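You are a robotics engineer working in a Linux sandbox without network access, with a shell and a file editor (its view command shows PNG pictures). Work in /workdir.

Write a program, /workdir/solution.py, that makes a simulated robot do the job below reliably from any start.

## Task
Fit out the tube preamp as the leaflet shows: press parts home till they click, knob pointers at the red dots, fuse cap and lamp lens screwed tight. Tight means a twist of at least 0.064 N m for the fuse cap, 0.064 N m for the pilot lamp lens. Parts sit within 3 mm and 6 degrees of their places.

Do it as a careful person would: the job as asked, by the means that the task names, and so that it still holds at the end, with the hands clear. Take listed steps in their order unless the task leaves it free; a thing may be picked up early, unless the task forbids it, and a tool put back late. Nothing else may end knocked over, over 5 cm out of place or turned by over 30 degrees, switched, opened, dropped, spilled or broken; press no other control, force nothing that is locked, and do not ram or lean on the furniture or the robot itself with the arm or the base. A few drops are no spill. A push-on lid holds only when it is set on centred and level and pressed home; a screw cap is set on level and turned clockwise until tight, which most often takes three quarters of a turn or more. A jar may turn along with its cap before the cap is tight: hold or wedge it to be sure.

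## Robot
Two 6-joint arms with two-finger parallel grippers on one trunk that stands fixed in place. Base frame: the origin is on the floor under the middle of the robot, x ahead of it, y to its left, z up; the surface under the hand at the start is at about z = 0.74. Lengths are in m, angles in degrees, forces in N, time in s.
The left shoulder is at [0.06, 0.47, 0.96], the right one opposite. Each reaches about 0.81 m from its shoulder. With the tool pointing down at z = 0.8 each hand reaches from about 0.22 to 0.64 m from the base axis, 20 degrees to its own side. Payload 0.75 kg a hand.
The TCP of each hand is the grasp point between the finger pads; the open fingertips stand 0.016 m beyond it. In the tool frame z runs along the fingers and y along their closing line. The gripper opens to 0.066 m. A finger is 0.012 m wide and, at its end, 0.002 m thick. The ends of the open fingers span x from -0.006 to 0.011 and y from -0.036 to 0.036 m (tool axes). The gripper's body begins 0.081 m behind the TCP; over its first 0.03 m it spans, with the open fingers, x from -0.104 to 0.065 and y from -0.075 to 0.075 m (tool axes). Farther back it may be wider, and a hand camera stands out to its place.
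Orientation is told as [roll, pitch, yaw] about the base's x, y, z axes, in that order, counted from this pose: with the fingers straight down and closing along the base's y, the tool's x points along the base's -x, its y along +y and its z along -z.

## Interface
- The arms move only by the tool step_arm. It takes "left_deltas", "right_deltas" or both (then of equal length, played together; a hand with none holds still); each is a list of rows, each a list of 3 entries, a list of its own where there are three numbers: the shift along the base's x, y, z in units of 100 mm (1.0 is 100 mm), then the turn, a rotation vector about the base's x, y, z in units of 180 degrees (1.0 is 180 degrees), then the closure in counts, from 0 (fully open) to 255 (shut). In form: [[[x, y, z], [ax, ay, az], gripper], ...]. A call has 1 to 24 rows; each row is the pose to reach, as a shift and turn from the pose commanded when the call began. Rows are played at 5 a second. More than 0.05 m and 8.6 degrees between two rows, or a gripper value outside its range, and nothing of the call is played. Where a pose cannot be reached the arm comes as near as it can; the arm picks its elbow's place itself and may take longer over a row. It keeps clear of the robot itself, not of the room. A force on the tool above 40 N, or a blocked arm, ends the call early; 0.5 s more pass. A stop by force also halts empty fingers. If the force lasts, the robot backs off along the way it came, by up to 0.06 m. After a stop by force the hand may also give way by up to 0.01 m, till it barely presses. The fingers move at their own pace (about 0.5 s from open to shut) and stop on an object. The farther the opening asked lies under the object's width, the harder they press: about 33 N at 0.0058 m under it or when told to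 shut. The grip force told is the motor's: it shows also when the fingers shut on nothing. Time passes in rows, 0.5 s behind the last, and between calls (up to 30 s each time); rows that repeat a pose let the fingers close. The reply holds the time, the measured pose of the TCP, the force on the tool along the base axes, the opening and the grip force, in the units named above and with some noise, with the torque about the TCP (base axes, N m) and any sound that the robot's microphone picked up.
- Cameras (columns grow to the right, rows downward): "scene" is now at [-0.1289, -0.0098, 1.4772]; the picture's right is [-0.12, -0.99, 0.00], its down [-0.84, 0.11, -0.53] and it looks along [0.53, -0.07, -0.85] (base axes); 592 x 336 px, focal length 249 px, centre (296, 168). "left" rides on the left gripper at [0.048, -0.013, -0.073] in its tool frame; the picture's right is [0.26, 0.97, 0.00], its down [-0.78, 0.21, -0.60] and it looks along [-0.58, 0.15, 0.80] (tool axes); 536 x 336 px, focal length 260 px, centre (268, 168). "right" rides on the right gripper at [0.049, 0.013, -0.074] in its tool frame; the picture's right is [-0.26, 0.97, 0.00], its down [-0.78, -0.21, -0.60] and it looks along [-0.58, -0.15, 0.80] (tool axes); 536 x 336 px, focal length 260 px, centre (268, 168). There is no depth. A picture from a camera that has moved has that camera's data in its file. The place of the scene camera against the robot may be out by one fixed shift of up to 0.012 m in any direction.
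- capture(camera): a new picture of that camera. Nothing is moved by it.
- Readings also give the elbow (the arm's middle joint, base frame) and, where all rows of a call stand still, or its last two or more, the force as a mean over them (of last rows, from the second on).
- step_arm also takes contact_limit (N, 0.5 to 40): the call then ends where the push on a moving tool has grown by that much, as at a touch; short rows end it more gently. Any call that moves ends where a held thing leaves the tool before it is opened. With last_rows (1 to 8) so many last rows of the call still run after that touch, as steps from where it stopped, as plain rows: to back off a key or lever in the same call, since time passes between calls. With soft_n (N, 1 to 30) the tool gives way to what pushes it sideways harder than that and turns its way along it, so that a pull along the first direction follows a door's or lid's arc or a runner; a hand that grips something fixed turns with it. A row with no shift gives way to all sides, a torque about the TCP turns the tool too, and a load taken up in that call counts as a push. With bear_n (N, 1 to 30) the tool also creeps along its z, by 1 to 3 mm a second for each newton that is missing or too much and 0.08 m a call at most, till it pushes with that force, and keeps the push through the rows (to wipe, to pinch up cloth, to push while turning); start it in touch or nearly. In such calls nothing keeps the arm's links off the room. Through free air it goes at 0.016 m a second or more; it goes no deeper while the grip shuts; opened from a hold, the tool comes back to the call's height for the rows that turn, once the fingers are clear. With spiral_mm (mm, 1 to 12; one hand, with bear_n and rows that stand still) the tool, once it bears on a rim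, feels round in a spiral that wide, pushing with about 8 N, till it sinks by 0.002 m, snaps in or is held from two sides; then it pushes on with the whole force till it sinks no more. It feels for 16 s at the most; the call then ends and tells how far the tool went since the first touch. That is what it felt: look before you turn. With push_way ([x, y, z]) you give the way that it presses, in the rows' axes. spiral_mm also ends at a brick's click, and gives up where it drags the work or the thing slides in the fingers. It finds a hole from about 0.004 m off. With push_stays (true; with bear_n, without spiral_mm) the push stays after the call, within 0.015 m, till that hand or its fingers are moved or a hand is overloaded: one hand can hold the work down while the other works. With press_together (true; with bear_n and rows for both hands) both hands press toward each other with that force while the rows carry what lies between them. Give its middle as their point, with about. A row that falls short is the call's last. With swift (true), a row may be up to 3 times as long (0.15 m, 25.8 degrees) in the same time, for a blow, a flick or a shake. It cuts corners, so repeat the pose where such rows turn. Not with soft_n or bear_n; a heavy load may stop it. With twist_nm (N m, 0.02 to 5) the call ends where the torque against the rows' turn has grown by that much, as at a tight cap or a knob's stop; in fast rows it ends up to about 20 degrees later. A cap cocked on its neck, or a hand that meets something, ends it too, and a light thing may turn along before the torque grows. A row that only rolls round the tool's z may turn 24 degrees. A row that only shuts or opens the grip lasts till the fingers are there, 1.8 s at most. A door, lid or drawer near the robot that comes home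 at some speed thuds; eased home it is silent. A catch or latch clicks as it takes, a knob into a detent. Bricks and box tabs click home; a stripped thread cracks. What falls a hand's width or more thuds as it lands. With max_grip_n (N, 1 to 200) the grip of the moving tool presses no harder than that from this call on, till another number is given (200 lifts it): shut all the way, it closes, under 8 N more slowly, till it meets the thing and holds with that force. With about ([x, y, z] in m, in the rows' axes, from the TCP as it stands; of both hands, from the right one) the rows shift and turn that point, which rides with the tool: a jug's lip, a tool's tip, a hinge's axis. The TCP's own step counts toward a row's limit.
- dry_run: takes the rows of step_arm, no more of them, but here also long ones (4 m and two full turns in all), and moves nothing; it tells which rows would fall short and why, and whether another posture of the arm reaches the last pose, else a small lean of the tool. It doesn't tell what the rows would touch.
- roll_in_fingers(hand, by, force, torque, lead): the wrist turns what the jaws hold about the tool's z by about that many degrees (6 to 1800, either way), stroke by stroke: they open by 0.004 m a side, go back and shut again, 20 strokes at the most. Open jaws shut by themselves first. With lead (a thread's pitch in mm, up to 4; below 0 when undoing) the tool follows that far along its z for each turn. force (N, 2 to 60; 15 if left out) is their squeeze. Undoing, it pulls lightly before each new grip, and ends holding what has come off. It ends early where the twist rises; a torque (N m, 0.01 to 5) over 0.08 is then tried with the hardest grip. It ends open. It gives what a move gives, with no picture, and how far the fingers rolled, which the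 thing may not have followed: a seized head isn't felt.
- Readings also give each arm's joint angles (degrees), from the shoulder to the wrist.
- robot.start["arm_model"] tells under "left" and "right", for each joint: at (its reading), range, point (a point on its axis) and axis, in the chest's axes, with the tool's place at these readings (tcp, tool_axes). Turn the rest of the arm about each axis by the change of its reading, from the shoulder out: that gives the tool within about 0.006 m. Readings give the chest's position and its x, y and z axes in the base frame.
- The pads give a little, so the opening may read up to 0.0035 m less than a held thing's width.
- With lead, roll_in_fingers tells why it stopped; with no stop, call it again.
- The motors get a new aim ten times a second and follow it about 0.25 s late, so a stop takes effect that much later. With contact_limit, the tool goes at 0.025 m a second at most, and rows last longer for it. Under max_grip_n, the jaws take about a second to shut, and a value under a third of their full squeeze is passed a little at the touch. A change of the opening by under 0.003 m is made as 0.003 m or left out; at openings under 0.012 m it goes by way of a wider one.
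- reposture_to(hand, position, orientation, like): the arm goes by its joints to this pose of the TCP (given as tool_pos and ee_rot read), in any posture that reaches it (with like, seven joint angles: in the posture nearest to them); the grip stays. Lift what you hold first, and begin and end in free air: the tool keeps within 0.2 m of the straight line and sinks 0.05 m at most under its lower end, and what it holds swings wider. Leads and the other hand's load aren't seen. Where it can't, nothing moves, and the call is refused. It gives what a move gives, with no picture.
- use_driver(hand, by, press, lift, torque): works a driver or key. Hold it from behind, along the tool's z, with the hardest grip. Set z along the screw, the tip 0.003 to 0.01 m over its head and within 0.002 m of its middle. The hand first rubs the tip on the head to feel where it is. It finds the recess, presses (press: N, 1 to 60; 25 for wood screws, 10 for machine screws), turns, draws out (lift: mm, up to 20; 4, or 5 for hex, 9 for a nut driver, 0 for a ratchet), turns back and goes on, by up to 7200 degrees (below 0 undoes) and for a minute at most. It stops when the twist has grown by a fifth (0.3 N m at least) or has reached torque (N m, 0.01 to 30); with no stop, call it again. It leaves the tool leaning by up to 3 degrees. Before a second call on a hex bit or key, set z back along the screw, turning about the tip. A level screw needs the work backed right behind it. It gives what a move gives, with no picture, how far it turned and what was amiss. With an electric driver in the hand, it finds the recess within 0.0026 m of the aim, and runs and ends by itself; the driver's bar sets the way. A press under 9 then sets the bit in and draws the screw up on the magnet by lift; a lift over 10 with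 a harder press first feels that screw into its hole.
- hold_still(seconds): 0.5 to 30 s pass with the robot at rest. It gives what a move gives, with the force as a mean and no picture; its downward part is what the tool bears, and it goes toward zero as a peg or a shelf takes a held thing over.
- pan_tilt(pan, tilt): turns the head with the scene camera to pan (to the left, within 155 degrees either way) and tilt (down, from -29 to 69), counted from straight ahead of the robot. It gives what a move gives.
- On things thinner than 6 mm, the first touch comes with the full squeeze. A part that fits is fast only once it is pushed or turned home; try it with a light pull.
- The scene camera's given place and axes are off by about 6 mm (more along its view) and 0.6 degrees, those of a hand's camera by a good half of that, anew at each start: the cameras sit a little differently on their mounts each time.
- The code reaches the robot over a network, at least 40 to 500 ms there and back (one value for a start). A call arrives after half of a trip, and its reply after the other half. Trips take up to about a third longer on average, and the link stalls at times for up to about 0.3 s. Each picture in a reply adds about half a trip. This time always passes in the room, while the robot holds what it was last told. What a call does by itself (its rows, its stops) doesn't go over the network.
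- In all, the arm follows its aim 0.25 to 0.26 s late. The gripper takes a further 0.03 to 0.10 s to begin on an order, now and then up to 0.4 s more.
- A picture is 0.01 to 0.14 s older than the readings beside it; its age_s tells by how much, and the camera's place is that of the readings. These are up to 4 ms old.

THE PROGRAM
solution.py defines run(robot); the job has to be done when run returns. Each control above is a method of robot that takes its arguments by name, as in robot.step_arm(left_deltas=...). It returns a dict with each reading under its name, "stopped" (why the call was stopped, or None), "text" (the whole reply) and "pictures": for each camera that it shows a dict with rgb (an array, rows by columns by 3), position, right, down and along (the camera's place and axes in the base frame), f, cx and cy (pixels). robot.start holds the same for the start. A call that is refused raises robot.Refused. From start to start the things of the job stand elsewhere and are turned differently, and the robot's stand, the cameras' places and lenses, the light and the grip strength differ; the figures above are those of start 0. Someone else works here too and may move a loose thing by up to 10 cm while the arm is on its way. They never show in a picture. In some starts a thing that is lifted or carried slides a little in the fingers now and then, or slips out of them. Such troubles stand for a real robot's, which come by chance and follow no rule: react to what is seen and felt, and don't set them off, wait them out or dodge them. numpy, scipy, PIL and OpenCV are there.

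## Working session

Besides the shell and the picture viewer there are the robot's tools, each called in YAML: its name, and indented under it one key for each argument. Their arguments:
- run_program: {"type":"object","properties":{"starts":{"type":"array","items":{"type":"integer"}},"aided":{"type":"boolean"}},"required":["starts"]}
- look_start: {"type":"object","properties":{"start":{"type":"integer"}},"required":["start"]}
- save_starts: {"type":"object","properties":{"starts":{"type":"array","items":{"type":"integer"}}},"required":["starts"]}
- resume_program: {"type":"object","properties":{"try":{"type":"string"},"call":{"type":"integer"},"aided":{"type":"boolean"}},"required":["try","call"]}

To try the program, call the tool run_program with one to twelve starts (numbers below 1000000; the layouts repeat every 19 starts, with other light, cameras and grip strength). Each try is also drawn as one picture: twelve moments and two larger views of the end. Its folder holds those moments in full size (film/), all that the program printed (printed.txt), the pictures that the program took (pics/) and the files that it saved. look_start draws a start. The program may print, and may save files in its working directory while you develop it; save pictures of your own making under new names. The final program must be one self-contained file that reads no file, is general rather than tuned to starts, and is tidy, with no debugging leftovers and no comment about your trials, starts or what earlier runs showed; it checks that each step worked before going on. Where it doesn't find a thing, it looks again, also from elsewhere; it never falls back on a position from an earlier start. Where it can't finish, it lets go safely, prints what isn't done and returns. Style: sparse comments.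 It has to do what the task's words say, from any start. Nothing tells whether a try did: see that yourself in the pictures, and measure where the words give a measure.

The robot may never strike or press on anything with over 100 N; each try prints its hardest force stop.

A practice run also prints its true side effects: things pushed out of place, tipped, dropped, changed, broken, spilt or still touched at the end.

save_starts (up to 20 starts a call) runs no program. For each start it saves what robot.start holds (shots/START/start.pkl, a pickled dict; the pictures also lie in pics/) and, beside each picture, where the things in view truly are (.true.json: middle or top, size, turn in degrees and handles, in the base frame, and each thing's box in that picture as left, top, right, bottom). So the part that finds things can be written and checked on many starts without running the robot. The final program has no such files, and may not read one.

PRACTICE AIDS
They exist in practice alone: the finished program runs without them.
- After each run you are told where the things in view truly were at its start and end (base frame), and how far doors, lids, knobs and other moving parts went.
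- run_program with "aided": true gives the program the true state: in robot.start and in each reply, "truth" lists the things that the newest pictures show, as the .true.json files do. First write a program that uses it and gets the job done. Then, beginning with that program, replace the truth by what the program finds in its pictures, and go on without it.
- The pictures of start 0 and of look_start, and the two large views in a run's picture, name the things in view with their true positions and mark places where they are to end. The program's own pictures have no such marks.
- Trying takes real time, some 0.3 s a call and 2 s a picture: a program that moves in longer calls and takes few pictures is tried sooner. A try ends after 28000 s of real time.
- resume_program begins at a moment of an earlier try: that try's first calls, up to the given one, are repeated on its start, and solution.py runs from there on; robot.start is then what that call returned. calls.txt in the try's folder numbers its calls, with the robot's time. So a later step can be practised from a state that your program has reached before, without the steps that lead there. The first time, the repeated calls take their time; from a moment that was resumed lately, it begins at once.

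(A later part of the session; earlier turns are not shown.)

```bash
cd /workdir && sed -n 900,1340p solution.py
```

```text
            if self.tool[2, 3] > goal[2, 3] - 8 * MM:
                break
        self.reset(self.lifted(goal, max(goal[2, 3], self.tool[2, 3]) + 5 * MM))

    def steer(self, q, goal, point):
        """Joint readings with the elbow as in q that put a point of the tool where the goal has it."""
        def misfit(v):
            T = self.at(q + v)
            return np.r_[(apply(T, point) - apply(goal, point)) / (0.1 * MM), rotvec(T @ inv(goal)) / (0.4 * DEG)]

        return q + adjust(misfit, np.where(ELBOW, 1e-5, 1), soft=1e9)[0]

    def above(self, goal, point, height):
        """The pose from which the hand can sink onto the goal with a still elbow."""
        return self.at(self.steer(self.must_solve(goal), raised(goal, height), point))

    def sink(self, goal, point, beyond=None):
        """Brings a point of the tool straight down to its place. The elbow stays still, for it moves in jerks.

        Where a touch is expected, the hand goes on beyond that place by the shoulder alone, so that it does not skid.
        """
        def gap(q):
            return (apply(self.at(q), point) - apply(goal, point))[2]

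        if norm(rotvec(self.at(self.steer(self.q, goal, point)) @ inv(goal))) > 2 * DEG:
            self.line(self.above(goal, point, gap(self.q)))
        free, target = beyond is None, self.steer(self.q, goal, point)
        lift = SHOULDER * DEG / (gap(target + SHOULDER * DEG) - gap(target))
        early, end = (4 * MM, -beyond) if beyond else (0, 0)
        over = raised(self.at(target + early * lift), -early)
        heights = np.linspace(gap(self.q), end, int(abs(gap(self.q) - end) / ((7 if free else 3) * MM)) + 2)[1:]
        path = [self.steer(self.q, raised(over, height), point) if height > early else target + height * lift
                for height in heights]
        return self.follow(path, free, ELBOW)

    def reset(self, goal):
        """Joint move of the robot's own, which also makes the commanded pose known."""
        target = self.must_solve(goal)
        self.drag, self.astray = np.sign(target - self.q), False
        self.aim = target + self.trim + PLAY * self.drag
        T = self.chain.forward(self.aim)
        angles = Rotation.from_matrix(T[:3, :3] @ TOOL_DOWN).as_euler('xyz', degrees=True)
        try:
            self.note(self.robot.reposture_to(hand=self.side, position=T[:3, 3].tolist(), orientation=angles.tolist(),
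                                              like=np.degrees(np.insert(self.aim, 2, 0)).tolist()))
        except self.robot.Refused:
            self.aim = self.q + self.trim

    def let_go(self, opening):
        """Takes the push off, then opens the fingers."""
        self.drag = np.zeros(6)
        self.send(self.bridge(list(np.linspace(self.aim, self.q + self.trim, 4)[1:])), opening)

    def bear(self, force):
        """Feels for the hole under the held part and pushes it in."""
        self.send([self.aim] * 2, bear_n=force, push_way=[0, 0, -1], spiral_mm=4)

    def push(self, force, point):
        """Presses straight down at a point, by as much as the soft joints yield to that force."""
        T, J = self.chain.forward(self.q + self.offsets, True)
        lever = apply(self.chassis, point) - T[:3, 3]
        lean = J.T @ np.r_[-force * UP, np.cross(lever, -force * UP)] / STIFFNESS
        aim = self.q + self.trim + lean + PLAY * np.sign(lean) * [0, 1, 1, 0, 1, 0]
        return self.send(self.bridge(list(np.linspace(self.aim, aim, 4)[1:]) + [aim]))

    def look(self):
        reply = self.robot.capture(camera=self.side)
        self.heard += str(reply.get('heard', ''))
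        picture, self.looks = reply['pictures'][self.side], self.looks + 1
        told = camera_pose(picture)
        self.told_mount = blend(self.told_mount, inv(self.chain.forward(self.q)) @ told, 1 / self.looks)
        finer = self.chain.inverse(told @ inv(self.told_mount), self.q, limited=False)
        self.q = self.q if finer is None else finer
        shot = Shot(picture, self.tool @ self.mount)
        for side in (-1, 1) if self.width > 15 * MM else ():
            corners = (FINGER.reshape(-1, 3) + [0, self.width / 2, 0]) * [1, side, 1]
            outline = cv2.convexHull(np.int32(shot.project(corners, self.mount)))
            cv2.fillConvexPoly(shot.free, outline, 0.0)
        return shot

    def find_fingers(self, shots):
        """Moves the tool frame to the middle of the fingertips, as the camera shows them."""
        shot = shots[0]
        shot.rgb, shot.blurs, shot.camera = np.max([s.rgb for s in shots], 0), {}, self.mount
        shot.free = np.ones_like(shot.free)
        t = (np.arange(16).reshape(4, 4, 1) + 0.5) / 16
        runs = [((a + t * (b - a) + [0, OPEN / 2, 0]) * [1, side, 1], (0 * t + b - a) * [side, 1, side])
                for side in (-1, 1) for a, b in FINGER_EDGES]
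        points, tangents = map(np.concatenate, zip(*runs))

        def drawn(shift):
            uv = shot.project(points + shift)
            return uv, unit(shot.project(points + shift + 0.01 * tangents) - uv)[..., ::-1] * [1, -1]

        usual = np.array([2.6 * MM, 0, 0])
        shifts = usual + MM * np.mgrid[-6:6.1:1.5, -6:6.1:1.5, -9:9.1:1.5].reshape(3, -1).T
        uv, normal = drawn(shifts[:, None, None])
        light = np.log(shot.blurred(1.5).max(2) + 20)
        contrast = (shot.sample(uv + 3 * normal, light) - shot.sample(uv - 3 * normal, light)).mean(2)
        shift = shifts[np.abs(np.tanh(contrast).mean(1)).argmax()]
        for reach in (5, 3, 2):
            uv, normal = drawn(shift)
            offset, _ = nearest_edges(shot, uv, normal, reach)
            shift = usual + adjust(lambda v: (((drawn(usual + v)[0] - uv) * normal).sum(2).mean(1) - offset) / 0.5,
                                   [3 * MM] * 3, shift - usual)[0]
        self.jaw = pose(None, shift)
        self.mount, self.given_mount = inv(self.jaw) @ self.mount, inv(self.jaw) @ self.given_mount

    def keep_fix(self, camera, information):
        """Stores where the marks show the camera to be at the present joint readings."""
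        scatter = np.linalg.inv(information) + np.diag(np.repeat([0.3 * MM, 0.1 * DEG], 3) ** 2)
        self.fixes.append((self.q, camera, np.linalg.cholesky(np.linalg.inv(scatter)).T))


def calibrate(arms, rough):
    """Fits the joint offsets, the camera mounts and the chassis pose to all camera fixes."""
    prior = np.r_[[0.015, 0.015, 0.004, 0.05], ([0.06] * 6 + [0.004] * 3 + [0.008] * 3) * len(arms)]

    def adopt(v):
        chassis = pose(rot(UP * v[3]) @ rough[:3, :3], rough[:3, 3] + v[:3])
        for arm, own in zip(arms, v[4:].reshape(-1, 12)):
            arm.chassis, arm.offsets, arm.mount = chassis, own[:6], arm.given_mount @ screw(own[6:])

    def misfit(v):
        adopt(v)
        return np.concatenate([weight @ unscrew(inv(camera) @ arm.at(q) @ arm.mount)
                               for arm in arms for q, camera, weight in arm.fixes])

    v, _ = adjust(misfit, prior, soft=1000, rounds=3)
    v, _ = adjust(misfit, prior, v, soft=4)
    return np.sqrt(np.mean(misfit(v) ** 2))


# ---------------------------------------------------------------- the work place

TOP_HEIGHT = 0.802
# Views of the printed marks: fingertip place in mm, then heading, tilt and roll in degrees.
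SURVEY = {
    'left': [((-40, 150, 120), 30, 40, -135), ((-60, 80, 130), -30, 40, -90), ((-140, 180, 100), -15, 0, -90),
             ((-80, 190, 80), 15, 0, -45), ((10, 0, 110), 0, 25, 135), ((-130, 15, 110), 15, 35, 0)],
    'right': [((-100, -60, 130), -30, 40, 90), ((10, -110, 160), 30, 40, 45), ((-70, -120, 100), 30, 5, 45),
              ((-130, -130, 110), 30, 40, -90), ((-80, 30, 80), -30, 40, 0), ((-140, -90, 90), -15, 0, 0)]}


class Cell:
    """Both arms, and where the chassis stands between them."""

    def __init__(self, robot):
        self.robot = robot
        self.rough = self.sight_chassis()
        self.arms = self.left, self.right = [Arm(robot, side, self.rough) for side in ('left', 'right')]

    def sight_chassis(self):
        score, chassis = find_chassis(self.robot.start['pictures']['scene'], TOP_HEIGHT)
        for pan in (0, 25, -25):
            if score < 0.45:
                self.robot.pan_tilt(pan=pan, tilt=50)
                score, chassis = find_chassis(self.robot.capture(camera='scene')['pictures']['scene'], TOP_HEIGHT)
        if score < 0.35:
            raise Trouble('the chassis was not found')
        return chassis

    def other(self, arm):
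        return self.right if arm is self.left else self.left

    def rest_pose(self, arm):
        point = apply(inv(arm.chassis), [0.38, 0.29 * arm.sign, 0.98])
        return pose(leaning(arm.heading(point), 15), point)

    def survey(self):
        """Calibrates each arm against the marks printed on the chassis."""
        for arm in self.arms:
            arm.reset(self.rest_pose(arm))
        shots = {arm: [] for arm in self.arms}
        for arm in self.arms:
            for attempt, (point, turn, tilt, roll) in enumerate(SURVEY[arm.side] * 2):
                if attempt >= 6 and len(arm.fixes) >= 5:
                    break
                point = MM * np.array(point) + UP * 0.02 * (attempt >= 6)
                view = pose(leaning(arm.heading(point) + turn, tilt, roll), point)
                if not arm.reaches(view, 2):
                    continue
                arm.swing(view)
                shots[arm].append(arm.look())
                marks, camera, information = find_marks(shots[arm][-1])
                if len(marks) >= 10:
                    arm.keep_fix(camera, information)
                    misfit = calibrate(self.arms, self.rough)
            if len(arm.fixes) < 3 or misfit > 3:
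                raise Trouble(f'the {arm.side} camera could not make out the chassis')
            arm.swing(self.rest_pose(arm))
        for arm in self.arms:
            arm.find_fingers(shots[arm])


# ---------------------------------------------------------------- what stands where

class Seat:
    """A place on the chassis, in mm.

    Heights of the part's foot: at home, led down to, caught, where it stands on the rim, and clear of everything.
    """

    def __init__(self, name, kind, x, y, heights, radius=0):
        home, self.led, self.caught, self.rim, self.entry = MM * np.array(heights)
        self.name, self.kind, self.radius, self.pose = name, kind, radius * MM, pose(None, (x * MM, y * MM, home))

    def at(self, height):
        return raised(self.pose, height - self.pose[2, 3])


class Part:
    """A part with the pose of its foot; x is along a knob's pointer or a plug's key."""

    def __init__(self, kind, T, likeness):
        self.kind, self.pose, self.likeness, self.seated = kind, T, likeness, False

    @property
    def looks(self):
        return self.kind if upright(self.pose) else self.kind.fallen


Move = namedtuple('Move', 'merit arm part grasp goal put')
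VALVES = [('V4', -22), ('V3', 28), ('V2', 78), ('V1', 128)]
SEATS = ([Seat(name, kind, 62, y, (1, 0.5, 5.5, 8, 8), 15) for name, kind, y in
          (('INPUT 2', TRANSFORMER, 50), ('INPUT 1', TRANSFORMER, 115), ('RECTIFIER', RECTIFIER, -22))]
         + [Seat(name, TUBE, 2, y, (1, 0.5, 5.5, 7.6, 8), 12) for name, y in VALVES]
         + [Seat(name, SHIELD, 2, y, (0.5, 24, 43, 24, 59)) for name, y in VALVES]
         + [Seat('FUSE', FUSE, -58, -131, (0, 11, 16.5, 11, 21), 10),
            Seat('POWER', LENS, -58, -83, (2, 2, 6.6, 7.4, 15), 8),
            Seat('FUSE', CAP, -58, -131, (12.3, 12, 19, 21, 31))]
         + [Seat(name, kind, -62, y, (3, 4, 8.5, 12, 12), 4) for name, kind, y in
            zip(('GAIN 1', 'LEVEL 1', 'GAIN 2', 'LEVEL 2'), (GAIN, LEVEL, GAIN, LEVEL), SHAFTS)])
KNOBS, SCREWED, PINNED = (GAIN, LEVEL), (CAP, LENS), (TRANSFORMER, RECTIFIER, TUBE)
KEYED = KNOBS + PINNED + (SHIELD,)
# The chassis, a little low so that fingertips may come near its top, and its mains transformer.
BLOCKS = MM * np.array([((-97, -162, -60), (97, 162, -4)), ((19, -151, 0), (101, -69, 63))])
TILTS = np.arange(0, 49, 4)
GAP, STROKE = 15 * MM, 120


def yaw_of(T):
    return np.arctan2(T[1, 0], T[0, 0]) / DEG


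def tilt_of(T):
    """Angle between the z axis and the vertical, in degrees."""
    return np.arccos(min(abs(T[2, 2]), 1.0)) / DEG


def grasp_pose(kind, T, heading, tilt):
    """Tool pose that has the pads on the axis of a standing part."""
    return pose(leaning(heading, tilt), T[:3, 3] + UP * kind.grip) @ pose(None, -PAD)


def lying(kind, spot, heading):
    return pose(tipped(heading, 90), (*spot, TABLE + kind.radius)) @ inv(kind.middle)


def part_points(kind):
    angle, z = np.meshgrid(np.radians(np.arange(0, 360, 30)), np.linspace(0, kind.height, 5))
    return np.c_[kind.radius * np.cos(angle.ravel()), kind.radius * np.sin(angle.ravel()), z.ravel()]


def over_chassis(points):
    return (np.abs(points[..., :2]) < BLOCKS[0, 1, :2]).all(-1)


def clearance(points, parts):
    """Least distance of each set of points from the chassis and the parts."""
    gaps = [np.maximum(low - points, points - high).max(-1).min(-1) for low, high in BLOCKS]
    posts = [(seat.at(0), seat.radius, seat.entry) for seat in SEATS if seat.radius]
    low, high = points.reshape(-1, 3).min(0), points.reshape(-1, 3).max(0)
    for T, radius, height in posts + [(part.pose, part.kind.radius, part.kind.height) for part in parts]:
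        if np.maximum(low - T[:3, 3], T[:3, 3] - high).max() < height + 0.04:
            own = (points - T[:3, 3]) @ T[:3, :3]
            gaps.append(np.maximum(np.hypot(own[..., 0], own[..., 1]) - radius,
                                   np.abs(own[..., 2] - height / 2) - height / 2).min(-1))
    return np.min(gaps, 0)


def merits(poses, opening, parts):
    """Room round the hand at each tool pose, in mm up to what is ample; far below zero where there is none."""
    hand = hand_points(opening)
    room = clearance(np.array([apply(T, hand) for T in poses]), parts) / MM
    return np.where(room > 1.5, np.minimum(room, 10), -1000)


def grips(arm, kind, T, parts, headings):
    """Merit of each tilt and heading for a grip on a part that stands at T."""
    room = np.array([merits([grasp_pose(kind, T, heading, tilt) for heading in headings], kind.width + GAP, parts)
                     for tilt in TILTS])
    aside = np.abs(headings - arm.heading(T[:3, 3]))
    return room - 0.04 * aside - 1000 * (aside > 85) - 0.08 * TILTS[:, None]


def plan_move(arm, part, goal, others, setbacks, steepest=48):
    """The best way to take a standing part and put it at the goal, or None. Each setback varies the choice."""
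    kind, keyed, spread = part.kind, part.kind in KEYED, np.arange(-80, 81, 10)
    takes = 10 * round(arm.heading(part.pose[:3, 3]) / 10) + spread
    puts = takes + yaw_of(goal @ inv(part.pose)) if keyed else arm.heading(goal[:3, 3]) + spread
    merit = grips(arm, kind, part.pose, others, takes)[:, :, None] + grips(arm, kind, goal, others, puts)[:, None]
    merit -= 1000 * (keyed * (1 - np.eye(len(takes))) + (TILTS > steepest)[:, None, None])
    merit += min(setbacks, 2.5) * np.random.default_rng(setbacks).random(merit.shape)

    @cache
    def reached(putting, heading, tilt):
        T = grasp_pose(kind, goal if putting else part.pose, heading, tilt)
        return arm.at_ease(T, 15) and arm.at_ease(raised(T, 0.07), 0)

    for index in np.argsort(-merit, axis=None)[:(merit > -100).sum()]:
        t, i, j = np.unravel_index(index, merit.shape)
        if reached(True, puts[j], TILTS[t]) and reached(False, takes[i], TILTS[t]):
            return Move(merit[t, i, j], arm, part, grasp_pose(kind, part.pose, takes[i], TILTS[t]),
                        goal, grasp_pose(kind, goal, puts[j], TILTS[t]))
    return None


def plan_righting(arm, part, goals, others, setbacks):
    """The best way to take a fallen part and put it at one of the goals, or None."""
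    kind, (heading, lean), hand = part.kind, bearings(part.pose), hand_points(part.kind.width + GAP)
    unspun, rng, grasps = pose(tipped(heading, lean), part.pose[:3, 3]), np.random.default_rng(setbacks), []

    def merit(T, least_room):
        floor = TABLE if T[0, 3] < -0.13 and abs(T[1, 3]) < 0.16 else RACK
        if -T[2, 2] < np.cos(52 * DEG) or apply(T, hand[hand[:, 2] < -0.04])[:, 2].min() < floor + 4 * MM:
            return -1000
        room = clearance(apply(T, hand), others) / MM
        clear = room > least_room and arm.off_trunk(apply(T, hand)).all()
        fit = clear and arm.at_ease(T, 15) and arm.at_ease(raised(T, 0.07), 0)
        return min(room, 10) - 0.08 * tilt_of(T) + min(setbacks, 2.5) * rng.random() if fit else -1000

    for shift, aside, tilt, roll in product((0, -12, 12), (0, -12, 12, -24, 24), range(-42, 49, 6), (0, 180)):
        along = np.clip(kind.grip + shift * MM, 0.25 * kind.height, 0.8 * kind.height)
        spare = max(0.0, 12.5 * MM + kind.radius * (abs(aside) * DEG - 1))
        R = rot(unspun[:3, 2] * aside * DEG) @ leaning(heading + 180, tilt, roll)
        T = pose(R, apply(unspun, UP * along) + UP * spare) @ pose(None, -PAD)
        grasps.append((merit(T, -3) - 0.2 * abs(shift) - 0.15 * abs(aside), T))
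    for taking, grasp in sorted(grasps, key=lambda entry: -entry[0]):
        puts = [(goal, goal @ inv(unspun) @ grasp) for goal in goals if taking > -100]
        moves = [Move(merit(put, 1.5), arm, part, grasp, goal, put) for goal, put in puts]
        if any(move.merit > -100 for move in moves):
            return max(moves, key=lambda move: move.merit)
    return None


def stroke_pose(seat, heading, tilt):
    return grasp_pose(seat.kind, seat.at(seat.led + 3 * MM), heading, tilt)


def plan_stroke(arm, seat, others):
    """Heading and tilt at which a clockwise stroke has the most room and stays in reach."""
    plans = []
    for aside in range(-30, 31, 10):
        heading = arm.heading(seat.pose[:3, 3]) + STROKE / 2 + aside
        for tilt in TILTS[:6]:
            poses = [stroke_pose(seat, heading - turn, tilt) for turn in range(0, STROKE + 1, 15)]
            near = arm.reaches(raised(poses[0], 0.02)) and arm.reaches(poses[-1])
            merit = merits(poses, seat.kind.width + GAP, others).min() - 0.02 * abs(aside) - 0.2 * tilt
            plans.append((near, merit, heading, tilt))
    return max(plans)[2:]


# ---------------------------------------------------------------- the job

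# Views of loose parts: the point looked at, from the middle of their area, and its distance in mm, then rise and turn.
STOCK_VIEWS = [((0, 0, -30), 280, 57, 0), ((10, -25, -30), 270, 54, 40), ((10, -15, -30), 270, 54, -40),
               ((120, -5, -20), 240, 48, 0)]
AREAS = MM * np.array([(0, 270, 0), (-180, 110, 0), (-110, 380, 0)])
RELAYS = MM * np.array([(-185, y) for y in (-50, 0, -100, 50, -150)])
# Aims of the tries at a seat, away from the shoulder: this is where sight and arm are least sure.
OUTWARD = MM * np.array([-0.3, -1.3, 0.6, -0.6, -2.3, 1.4, -1.3, -0.3])
TURNING_GRIP, TIGHT = 25, 0.11     # the twist asked for, and what friction may add to its reading


class Job(Cell):
    """Fits the parts one by one, and looks at the outcome of each step."""

    def __init__(self, robot):
        super().__init__(robot)
        self.parts, self.losses, self.arm, self.setbacks = [], np.zeros((0, 3)), self.left, 0
        self.load = self.held = self.imprint = self.lost = None
        self.bias, self.dropped = np.eye(4), False
        self.first_shots, self.compared = {}, {}

    def others(self, part):
        return [other for other in self.parts if other is not part]

    def missing(self, kind):
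        return kind.count - sum(part.kind is kind for part in self.parts)

    def nearest_arms(self, point):
        return sorted(self.arms, key=lambda arm: arm.distance(point))

    @property
    def tool(self):
        return self.bias @ self.arm.tool

    @property
    def foot(self):
        return (self.tool @ self.held)[:3, 3]

    # ------------------------------------------------------------ moving

    def use(self, arm):
        if arm is not self.arm:
            self.travel(self.rest_pose(self.arm))
            self.arm = arm

    def travel(self, goal):
        """Up, across and down to a tool pose, just high enough to clear everything."""
        arm = self.arm
        if arm.astray:
            arm.rise(0.02)
        points = hand_points(max(arm.opening, arm.width))
        if self.load:
            points = np.r_[points, apply(self.held, part_points(self.load.kind))]
        for height in np.arange(min(arm.tool[2, 3], goal[2, 3], 0.2), 0.21, 8 * MM):
            up = arm.straight(arm.q, arm.lifted(arm.tool, height), 20 * MM)
            across = arm.curve(up[-1], arm.lifted(goal, height))
            swept = np.array([apply(arm.at(q), points) for q in np.linspace(up[-1], across[-1], 3 * len(across))])
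            if min(clearance(swept, self.others(self.load)).min(), swept[..., 2].min() - RACK) > 13 * MM:
                break
        down = arm.straight(across[-1], goal, 15 * MM) if height > goal[2, 3] else []
        self.bias = np.eye(4)
        arrived = arm.follow(up + across + down)
        if self.load:
            self.check_load()
        if not arrived or norm((arm.tool - goal)[:3, 3]) > 0.025:
            arm.astray = True
            raise Mishap('the arm met something on its way')

    def sink(self, goal, point, beyond=None):
        """Comes down onto a tool pose, with the error that the marks last showed taken off."""
        self.arm.sink(inv(self.bias) @ goal, point, beyond)

    def back_off(self, part):
        """Lifts the open fingers clear of the part between them."""
        tips = apply(self.tool, [0, 0, 0.017])[2]
        self.arm.rise(max(part.pose[2, 3] + part.kind.height + 0.016 - tips, 0.015))
```

```bash
cd /workdir && sed -n 1340,1849p solution.py
```

```text
    # ------------------------------------------------------------ looking

    def look(self):
        """A picture whose camera pose is corrected by the marks that it shows."""
        shot = self.arm.look()
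        camera = correct_camera(shot)
        if camera is not None:
            self.bias = camera @ inv(shot.camera)
        shot.camera = self.bias @ shot.camera
        return shot

    def view(self, target, distance, rise, turn):
        """Looks at a point, from farther off than asked where the hand would have no room."""
        arm, hand = self.arm, hand_points(OPEN)
        heading = arm.heading(target) + turn
        R = leaning(heading, 57 - rise)
        for away in distance + np.arange(0, 0.15, 0.015):
            goal = arm.lifted(pose(R, target - away * leaning(heading, 90 - rise)[:, 2] - R @ arm.mount[:3, 3]), 0)
            if clearance(apply(goal, hand), self.parts) > 12 * MM:
                break
        arm.opening = OPEN
        self.travel(goal)
        return self.look()

    def take_stock(self, arm, middle, hard_to_see=None):
        """Looks at the area round a point from several sides, and notes the loose parts that stand there."""
        self.use(arm)
        shots = [self.view(middle + MM * np.array(target) * [1, arm.sign, 1], distance * MM, rise, turn)
                 for target, distance, rise, turn in STOCK_VIEWS]
        self.note_stock(shots, middle + MM * np.array([30, 20 * arm.sign, 0]), hard_to_see)
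        return shots

    def free_ground(self, spots, level):
        """Those of the spots where a loose part could be at that level, within reach."""
        near = np.minimum(*[arm.distance(spots) for arm in self.arms]) < 0.79
        spots = spots[near & self.arm.off_trunk(spots) & (over_chassis(spots) == (level >= PLATE))] + UP * level
        return spots[clearance(spots[:, None] + UP * 0.01, self.parts) > 8 * MM] if len(spots) else spots

    def distrust(self, T):
        """How much clearer a part has to show at a place where others have been lost."""
        return 0.03 * sum(norm(T[:3, 3] - self.losses) < 0.012)

    def note_stock(self, shots, middle, hard_to_see):
        self.parts = [part for part in self.parts if part.seated or norm((part.pose[:3, 3] - middle)[:2]) > 0.15
                      or likeness(shots, part.looks, shifted(part.pose, grid(3 * MM, MM)), 1.2).max() > 0.25]
        sure = [part.kind for part in self.parts if part.likeness > 0.5]
        wanted, found = {kind: kind.count - sure.count(kind) for kind in KINDS}, []
        for level in (TABLE, MAT, HOLES, PLATE):
            poses = shifted(np.eye(4), self.free_ground(middle + grid(0.18, 3 * MM), level))
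            found += [(score - 0.04 * (level != (HOLES if kind in PINNED else MAT)), kind, T)
                      for kind in KINDS if wanted[kind] and len(poses)
                      for score, T in search(shots, kind, poses, wanted[kind] + 1)]
        for score, kind, T in sorted(found, key=lambda entry: -entry[0]):
            needed = (0.27 if kind is hard_to_see else 0.34) + self.distrust(T)
            if score < needed or clearance(apply(T, [UP * 0.01]), self.parts) < 0.7 * kind.radius:
                continue
            if not self.missing(kind):
                weakest = min((part for part in self.parts if part.kind is kind), key=lambda part: part.likeness)
                if score < weakest.likeness + 0.05:
                    continue
                self.parts.remove(weakest)
            for shot in shots:
                T = with_pointer(shot, kind, T)
            self.parts.append(Part(kind, T, score))

    def look_around(self):
        self.survey()
        for arm in self.arms:
            self.first_shots[arm] = self.take_stock(arm, AREAS[0] * [1, arm.sign, 1])

    def seek(self, kind):
        """Looks for missing parts: where one was lost, beside the chassis, and farther off."""
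        lost, self.lost, self.compared = self.lost, None, {}
        arms = [self.arm, self.other(self.arm)] if lost is None else self.nearest_arms(lost)
        places = [(arm, area * [1, arm.sign, 1], area[1] == AREAS[0, 1]) for area in AREAS for arm in arms]
        if lost is not None:
            over_stock = self.dropped and norm((lost - places[0][1])[:2]) < 0.17
            places.insert(int(over_stock), (arms[0], lost * [1, 1, 0], False))
            if self.dropped and over_chassis(lost):
                self.examine(kind, np.r_[lost[:2], kind.height / 2])
        rounds = [(None, self.dropped), (kind, False)] + [(None, True)] * (not self.dropped)
        for (hard_to_see, fallen_too), (arm, middle, as_at_first) in product(rounds, places):
            if not self.missing(kind):
                break
            known = list(self.parts)
            shots = self.take_stock(arm, middle, hard_to_see)
            if as_at_first:
                self.compared[arm] = list(map(Shot.compare, shots, self.first_shots[arm]))
            if fallen_too:
                self.seek_fallen(kind, shots, middle, known, not as_at_first)

    def changed(self, points, unseen):
        """Which of the points look other than they did at the start. Those out of sight count as unseen says."""
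        votes, views = np.zeros((2, len(points)))
        for shot in sum(self.compared.values(), []):
            uv = shot.project(points)
            rays = unit(shot.camera[:3, 3] - points)[:, None] * np.arange(0.01, 0.13, 0.015)[:, None]
            seen = shot.shows(uv) & (clearance(points[:, None] + rays, self.parts) > 0)
            votes, views = votes + seen * shot.sample(uv, shot.fresh, cv2.INTER_NEAREST), views + seen
        return np.where(views > 0, votes > 0.6 * views, unseen)

    def seek_fallen(self, kind, shots, middle, known, unseen):
        """Goes near to whatever could be a part that has fallen, even if it seemed to stand."""
        places = [part.pose for part in self.parts if part.kind is kind and part not in known]
        self.parts = [part for part in self.parts if part.kind is not kind or part in known]
        spots = np.concatenate([self.free_ground(middle + grid(0.21, 6 * MM), z) for z in (TABLE, MAT, RACK, PLATE)])
        fallen = search_fallen(shots, kind, spots[self.changed(spots + UP * kind.radius, unseen)], 6)
        places += [T for score, T in fallen if score > 0.25 and self.changed((T @ kind.middle)[None, :3, 3], unseen)]
        seen = []
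        for point in (apply(T, UP * kind.height / 2) for T in places):
            if self.missing(kind) and all(norm(point - other) > 0.025 for other in seen):
                seen.append(point)
                self.examine(kind, point)

    def examine(self, kind, point, supposed=None):
        """Looks at a point from near by, and notes the part that stands or lies there in place of a supposed one."""
        self.use(self.nearest_arms(point)[0])
        shots = [self.view(point, 0.18, rise, turn) for rise, turn in ((70, 0), (55, 55), (55, -55))]
        self.parts = self.others(supposed)
        spots = np.concatenate([self.free_ground(point * [1, 1, 0] + grid(0.021, 3 * MM), z) for z in LEVELS])
        spots = spots[np.abs(spots[:, 2] - point[2]) < kind.height]
        standing = search(shots, kind, shifted(np.eye(4), spots), 1) if len(spots) else []
        fits = [(score + 0.04, T) for score, T in standing] + search_fallen(shots, kind, spots, 2)
        for score, T in sorted(fits, key=lambda fit: -fit[0]):
            middle = apply(T, [UP * kind.height / 2])
            if kind is FUSE and T[2, 2] < 0:
                T = T @ kind.flip
            possible = clearance(middle, self.parts) > 4 * MM and (upright(T) or self.changed(middle, True))
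            if possible and score > 0.33 + self.distrust(T):
                T = pose(None, T[:3, 3]) if upright(T) else T
                return self.parts.append(Part(kind, with_pointer(shots[0], kind, T), score))

    def lose(self, part, why):
        self.parts.remove(part)
        self.lost = self.foot if self.load else part.pose[:3, 3]
        self.losses = np.r_[self.losses, [self.lost]]
        self.dropped, self.load = self.dropped or bool(self.load), None
        raise Mishap(f'the {part.kind.name} {why}')

    def locate(self, part, span, earlier=()):
        """Looks at a part from near by, within a span round where it was. Gives the picture."""
        shot, kind, looks = self.look(), part.kind, part.looks

        def refine(T):
            shift, share = fit_outline([*earlier, shot], looks.shape, T, 2 * MM, (6, 4, 3, 2))
            T = with_pointer(shot, kind, pose(None, shift) @ T)
            return share + likeness([shot], looks, T[None], 1.5)[0] - 8 * norm((T - part.pose)[:3, 3]), T

        rough = search([shot], looks, shifted(part.pose, grid(span, 1.5 * MM)), 1)
        merit, T = max(map(refine, [part.pose] + [T for _, T in rough]), key=lambda fit: fit[0])
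        if merit < (0.66 if upright(T) else 0.5):
            self.lose(part, 'is no longer where it was')
        part.pose, part.likeness = T, 1.0
        return shot

    def see_load(self, touched=False):
        """Finds how the held part lies in the fingers now."""
        self.check_load()
        shot, part = self.look(), self.load
        pad = self.tool @ pose(None, PAD)
        held = self.imprint.track(shot, pad, pose(None, -PAD) @ self.held, touched)
        part.pose = with_pointer(shot, part.kind, pad @ held)
        self.held, self.imprint = inv(self.tool) @ part.pose, Imprint(shot, part.kind, part.pose)

    def check_load(self):
        if self.arm.width < 0.5 * self.load.kind.width:
            self.lose(self.load, 'has left the fingers')

    def inspect(self, part, seat):
        """Looks at a part that has been let go of in its seat, and gives its pose against the seat."""
        kind = part.kind
        poses = shifted(seat.pose, MM * np.mgrid[-1.5:1.6:0.5, -1.5:1.6:0.5, -1:8.1:0.75].reshape(3, -1).T)
        for turn in (None, 0, 35):
            shot = self.look() if turn is None else self.view(apply(seat.pose, UP * kind.height / 2), 0.17, 57, turn)
            total, seen = outline_scores(shot, kind.bare, poses, 1.0)
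            scores = total / (seen + 2)
            T = poses[scores.argmax()]
            shift, _ = fit_outline([shot], kind.bare, T, MM, (2, 1.5))
            part.pose = with_pointer(shot, kind, pose(None, shift) @ T)
            if scores.max() > 0.3:
                return inv(seat.pose) @ part.pose
        self.lose(part, 'has not stayed in its seat')

    # ------------------------------------------------------------ taking and putting

    def take(self, move):
        """Grips a part and lifts it. False if it stands too far from where the grasp was planned."""
        arm, part, grasp = move.arm, move.part, move.grasp
        kind, planned = part.kind, part.pose
        self.use(arm)

        def aim():
            return pose(None, (part.pose - planned)[:3, 3]) @ grasp

        arm.opening = kind.width + GAP
        height = max(0.045, kind.height - kind.grip + 0.024)
        back = height * max(0, tilt_of(grasp) - 16) / 32 * unit(grasp[:3, 2] * [1, 1, 0])
        self.travel(pose(None, -back) @ arm.above(grasp, PAD, height))
        first = self.locate(part, 21 * MM)
        for attempt in range(4):
            if norm((part.pose - planned)[:3, 3]) > 7 * MM or norm(rotvec(part.pose @ inv(planned))) > 20 * DEG:
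                return False
            self.sink(aim(), PAD)
            shot = self.locate(part, 9 * MM, [first])
            error = apply(self.tool, PAD) - apply(aim(), PAD)
            if max(norm(error[:2]), abs(error[2] + 0.5 * MM)) < (2.7 + 0.4 * attempt) * MM:
                break
            arm.rise(0.022)
        else:
            return False
        self.imprint = Imprint(shot, kind, part.pose)
        if not self.shut(part, 200):
            self.lose(part, 'was not between the fingers')
        self.load, self.held = part, inv(self.tool) @ part.pose
        axis = self.held[:3, 2]
        self.held[:3, :3] = turn_between(axis, unit(axis * [1, 0, 1])) @ self.held[:3, :3]
        self.held[1, 3] = 0
        self.see_load()
        arm.line(raised(arm.tool, 0.02), 4 * MM, free=False)
        self.check_load()
        return True

    def shut(self, part, force):
        """Closes the fingers on a part, and opens them again if it is not there."""
        arm = self.arm
        arm.send([], 0, max_grip_n=force)
        found = abs(arm.width - part.kind.width) < 4 * MM
        if not found:
            arm.let_go(max(arm.width + GAP / 2, part.kind.width + GAP))
        return found

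    def holding(self, goal, put):
        """The tool pose that has the load at a goal. A part without a key is turned as suits the planned tool pose."""
        keyed = self.load.kind in KEYED and goal[2, 3] > RACK
        return goal @ pose(rot(UP * DEG * (0 if keyed else yaw_of(inv(goal) @ put @ self.held)))) @ inv(self.held)

    def carry(self, goal, put, height):
        self.travel(self.arm.above(self.holding(goal, put), self.held[:3, 3], height))
        self.see_load()

    def lower(self, goal, put, beyond):
        self.sink(self.holding(goal, put), self.held[:3, 3], beyond)
        self.check_load()

    def release(self):
        self.arm.let_go(self.load.kind.width + GAP)
        self.load = None

    def set_down(self, goal, put):
        part = self.load
        self.carry(goal, put, 0.018)
        self.lower(goal, put, 4 * MM)
        R = (self.tool @ self.held)[:3, :3]
        part.pose = pose(turn_between(R[:, 2], goal[:3, 2]) @ R, np.r_[self.foot[:2], goal[2, 3]])
        self.release()
        self.back_off(part)

    def free_spots(self, part):
        return [spot for spot in RELAYS if clearance(np.array([[*spot, TABLE + 0.01]]), self.others(part)) > 0.04]

    def put_aside(self):
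        """Puts the load on the table in front of the chassis, standing if the grip allows it."""
        arm, kind, lean = self.arm, self.load.kind, tilt_of(self.held)
        arm.rise(0.02)
        goals = []
        for aside, spot in product((0, -25, 25, -50, 50), self.free_spots(self.load)):
            heading = arm.heading(spot) + aside
            if lean < 55:
                goals.append((pose(None, (*spot, TABLE)), pose(leaning(heading, max(lean, 5)))))
            else:
                goals += [(lying(kind, spot, heading + turn), pose(leaning(heading, 0))) for turn in (0, 180)]
        self.set_down(*max(goals, key=lambda goal: arm.at_ease(self.holding(*goal), 12)))

    def stand_up(self, part):
        """Stands a fallen part in front of the chassis. If it lies badly for that, it is first laid down there."""
        spots = [(spot + [0.02, 0], self.nearest_arms(np.r_[spot, TABLE])[0]) for spot in self.free_spots(part)]
        standing = [pose(rot(UP * turn * DEG), (*spot, TABLE)) for spot, _ in spots for turn in range(0, 360, 20)]
        across = [lying(part.kind, spot, arm.heading(spot) - 95 * arm.sign) for spot, arm in spots]
        for goals, arm in product((standing, across), self.nearest_arms(part.pose[:3, 3])):
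            move = plan_righting(arm, part, goals, self.others(part), self.setbacks)
            if move:
                if self.take(move):
                    self.set_down(move.goal, move.put)
                    self.lost, self.compared = apply(part.pose, UP * part.kind.height / 2), {}
                    self.examine(part.kind, self.lost, part)
                return
        self.lose(part, 'lies where no hand can take it')

    def relay(self, loose):
        """Puts one of the parts on the table in front of the chassis, where both arms reach it."""
        for part, turn, rank in product(loose, sorted(range(-160, 181, 20), key=abs), range(2)):
            arm = self.nearest_arms(part.pose[:3, 3])[rank]
            moves = [plan_move(arm, part, pose(rot(UP * turn * DEG), (*spot, TABLE)), self.others(part), self.setbacks)
                     for spot in self.free_spots(part)]
            if any(moves):
                move = max(filter(None, moves), key=lambda move: move.merit - 20 * abs(move.goal[1, 3] - RELAYS[0, 1]))
                if self.take(move):
                    self.set_down(move.goal, move.put)
                return
        self.lose(loose[0], 'stands where no hand can take it')

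    # ------------------------------------------------------------ fitting

    def latched(self):
        return self.arm.heard.count('snap') > self.arm.heard.count('pop')

    def enter(self, seat, put):
        """Brings the load into its seat far enough to be let go of. True if it went straight in."""
        arm, kind = self.arm, seat.kind
        rim, clear = seat.at(seat.rim), seat.entry + 14 * MM
        outward = leaning(arm.heading(rim[:3, 3]), 90)[:, 2] * (0.5 if kind is FUSE else 1)
        self.carry(rim, put, clear - seat.rim)
        for attempt, shift in enumerate(np.tile(OUTWARD, 3 if kind is FUSE else 1)):
            self.lower(pose(None, shift * outward) @ rim, put, seat.rim - seat.led)
            blocked = self.foot[2] > seat.caught and kind is not FUSE
            if blocked:
                arm.push(3, self.foot)
            feel = blocked and self.foot[2] > seat.caught and attempt % 4 == 3
            if feel:
                arm.bear(6)
            if self.foot[2] < seat.caught or feel or self.latched():
                self.see_load(True)
                depth, aside = seat.caught - self.foot[2], norm((self.foot - seat.pose[:3, 3])[:2])
                if self.latched() or (depth > 0 and aside < 2 * MM + depth / 2):
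                    return tilt_of(self.tool @ self.held) < 4 and not (feel or (kind in KNOBS and (blocked or attempt)))
            arm.rise(clear - self.foot[2])
            self.see_load(True)
        raise Mishap(f'the {kind.name} does not go in')

    def push_until_click(self, point, forces):
        for force in forces:
            if self.latched() or not self.arm.push(force, point):
                break

    def press_home(self, part, seat):
        """Presses on the top of a part with the fingertips until it clicks."""
        arm, kind = self.arm, seat.kind
        top = seat.pose[:3, 3] + UP * (kind.height - 6.5 * MM * (kind is TUBE))
        headings = arm.heading(top) + np.arange(-60, 61, 15)
        poses = [pose(leaning(heading, tilt), top) @ pose(None, (-5 * MM * (tilt > 0), 0, -16.5 * MM))
                 for tilt in TILTS for heading in headings]
        merit = merits(poses, 12 * MM, [other for other in self.parts if norm((other.pose - seat.pose)[:2, 3]) > 0.01])
        merit -= (0.2 * TILTS[:, None] + 0.04 * np.abs(headings - arm.heading(top))).ravel()
        goal = next((poses[k] for k in np.argsort(-merit) if arm.at_ease(poses[k], 16)), poses[-1])
        tips = apply(inv(goal), top)
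        arm.opening = 0 if kind is FUSE else 12 * MM
        self.travel(arm.above(goal, tips, 0.028))
        self.look()
        self.sink(raised(goal, 2 * MM), tips, 3 * MM)
        self.push_until_click(top, (5,) if kind is FUSE else (8, 14, 20, 25, 30))
        arm.rise(0.03)
        arm.send([], kind.width + GAP)

    def aim_pointer(self, part, seat):
        """Turns a knob that stands on its shaft, between the open fingers, toward the red dot."""
        arm, middle = self.arm, pose(None, seat.pose[:3, 3])
        for _ in range(3):
            between_pads = norm(apply(self.tool, PAD) - apply(part.pose, UP * part.kind.grip)) < 6 * MM
            if abs(yaw_of(part.pose)) < 2 or not between_pads:
                return
            if self.shut(part, 200):
                off = yaw_of(with_pointer(self.look(), part.kind, part.pose))
                arm.line(middle @ pose(rot(-UP * off * DEG)) @ inv(middle) @ arm.tool, free=False)
                arm.let_go(part.kind.width + GAP)
            self.inspect(part, seat)

    def twist(self, seat, heading, tilt, turn, lift):
        """Turns the hand about the axis of a seat, from a heading on. Gives the clockwise twist at the end."""
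        arm, q, path = self.arm, self.arm.q, []
        for angle in np.linspace(0, turn, int(abs(turn) / 8.05) + 2)[1:]:
            q = arm.must_solve(inv(self.bias) @ raised(stroke_pose(seat, heading + angle, tilt), lift), q)
            path.append(q)
        arm.follow(path, False)
        return -arm.torque @ self.tool[:3, 2]

    def screw_tight(self, part, seat):
        """Turns a part clockwise until it is down and the fingers slip on it at more than the twist asked for."""
        arm, kind, twists, placed = self.arm, seat.kind, [], False
        heading, tilt = plan_stroke(arm, seat, self.others(part))
        start = stroke_pose(seat, heading, tilt)
        for stroke in range(28):
            error = apply(self.tool, PAD) - apply(start, PAD)
            if arm.astray or not placed or norm(error[:2]) > 3.5 * MM or abs(error[2]) > 4 * MM:
                self.back_off(part)
                arm.opening = kind.width + GAP
                self.travel(arm.above(start, PAD, 0.028))
                self.look()
                self.sink(start, PAD)
            if not self.shut(part, TURNING_GRIP if stroke < 15 else 200):
                if not placed and stroke:
                    self.lose(part, 'has not stayed in its seat')
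                placed = False
                continue
            placed = True
            twists.append(sum(self.twist(seat, heading - turn, tilt, -STROKE / 3, -2 * MM)
                              for turn in np.arange(0, STROKE, STROKE / 3) if not arm.astray) / 3 * (not arm.astray))
            arm.let_go(kind.width + GAP)
            tight = len(twists) > 3 and sum(twist > TIGHT for twist in twists[-3:]) >= 2
            if tight and self.inspect(part, seat)[2, 3] < 1.8 * MM:
                return
            if not arm.astray:
                self.twist(seat, heading - STROKE, tilt, STROKE, MM)
        raise Trouble(f'the {kind.name} does not come tight')

    def home(self, part, seat):
        return part.pose[2, 3] < seat.pose[2, 3] + 2.5 * MM if part.kind is FUSE else self.latched()

    def fasten(self, part, seat):
        """Presses or screws home a part that stands in its seat, and checks that it is."""
        kind = part.kind
        if kind in SCREWED:
            self.screw_tight(part, seat)
            self.back_off(part)
        else:
            self.inspect(part, seat)
            if kind in KNOBS and not self.latched():
                self.aim_pointer(part, seat)
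            self.back_off(part)
            for _ in range(3):
                if not self.home(part, seat):
                    self.press_home(part, seat)
                    self.inspect(part, seat)
            if not self.home(part, seat):
                raise Mishap(f'the {kind.name} does not go home')
            if kind in KNOBS and abs(yaw_of(part.pose)) > 4.5:
                raise Mishap(f'the {kind.name} points past its dot')
        part.pose, part.seated = seat.pose, True

    def plan(self, seat, loose):
        """A move that takes one of the parts straight to the seat, or None."""
        steepest = 48 if seat.kind is RECTIFIER else 28
        moves = (plan_move(arm, part, seat.at(seat.led), self.others(part), self.setbacks, steepest)
                 for part in loose for arm in self.nearest_arms(seat.pose[:3, 3]))
        return next(filter(None, moves), None)

    def bring(self, seat):
        """One try at getting a part into the seat. Gives it, or None if it was only moved or found elsewhere."""
        kind = seat.kind
        if self.missing(kind):
            self.seek(kind)
        loose = sorted((part for part in self.parts if part.kind is kind and not part.seated),
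                       key=lambda part: min(arm.distance(part.pose[:3, 3]) for arm in self.arms))
        if not loose:
            raise Trouble(f'no {kind.name} was found for {seat.name}')
        for part in loose:
            if not upright(part.pose):
                return self.stand_up(part)
        inside = [part for part in loose if norm((part.pose - seat.pose)[:2, 3]) < 5 * MM]
        if inside and kind in SCREWED:
            self.use(self.nearest_arms(seat.pose[:3, 3])[0])
            return inside[0]
        move = self.plan(seat, inside or loose)
        if not move:
            return self.relay(inside or loose)
        if not self.take(move):
            return None
        move.arm.heard = ''
        if self.enter(seat, move.put) and kind in KNOBS + PINNED:
            self.push_until_click(self.foot, (8, 14, 19))
        self.release()
        move.part.pose = raised(seat.pose, 2.5 * MM * (kind in SCREWED))
        return move.part

    def fit(self, seat):
        kind, self.setbacks, self.dropped = seat.kind, 0, False
        for _ in range(14):
            try:
                part = self.bring(seat)
                if part:
                    return self.fasten(part, seat)
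            except (Mishap, ValueError, self.robot.Refused) as why:
                print(f'{seat.name}: {why}')
                self.setbacks += 1
                self.free_hand()
        raise Trouble(f'no {kind.name} could be fitted at {seat.name}')

    def free_hand(self):
        """Sets down whatever is held, and lifts the hand."""
        for _ in range(3):
            try:
                return self.put_aside() if self.load else self.arm.rise(0.04)
            except Mishap as why:
                print(why)
        raise Trouble('the hand could not be freed')

    def park(self):
        if self.load:
            self.free_hand()
        self.arm.opening = max(self.arm.opening, 0.03)
        self.travel(self.rest_pose(self.arm))


def run(robot):
    job, left = None, list(SEATS)
    try:
        job = Job(robot)
        job.look_around()
        while left:
            job.fit(left[0])
            left.pop(0)
    except Exception as why:
        print(f'Stopped: {why}.')
    try:
        if job:
            job.park()
    except Exception as why:
        print(f'The hand is not parked: {why}.')
    undone = ', '.join(f'{seat.kind.name} at {seat.name}' for seat in left)
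    print(f'Not done: {undone}.' if left else 'All parts are fitted.')
```

```bash
cd /workdir && rm -rf src_031 && cp -r src src_031 && cp solution.py src_031/final.txt && python3 -m pyflakes solution.py 2>&1 | head
```

```text
python3.13: No module named pyflakes
```

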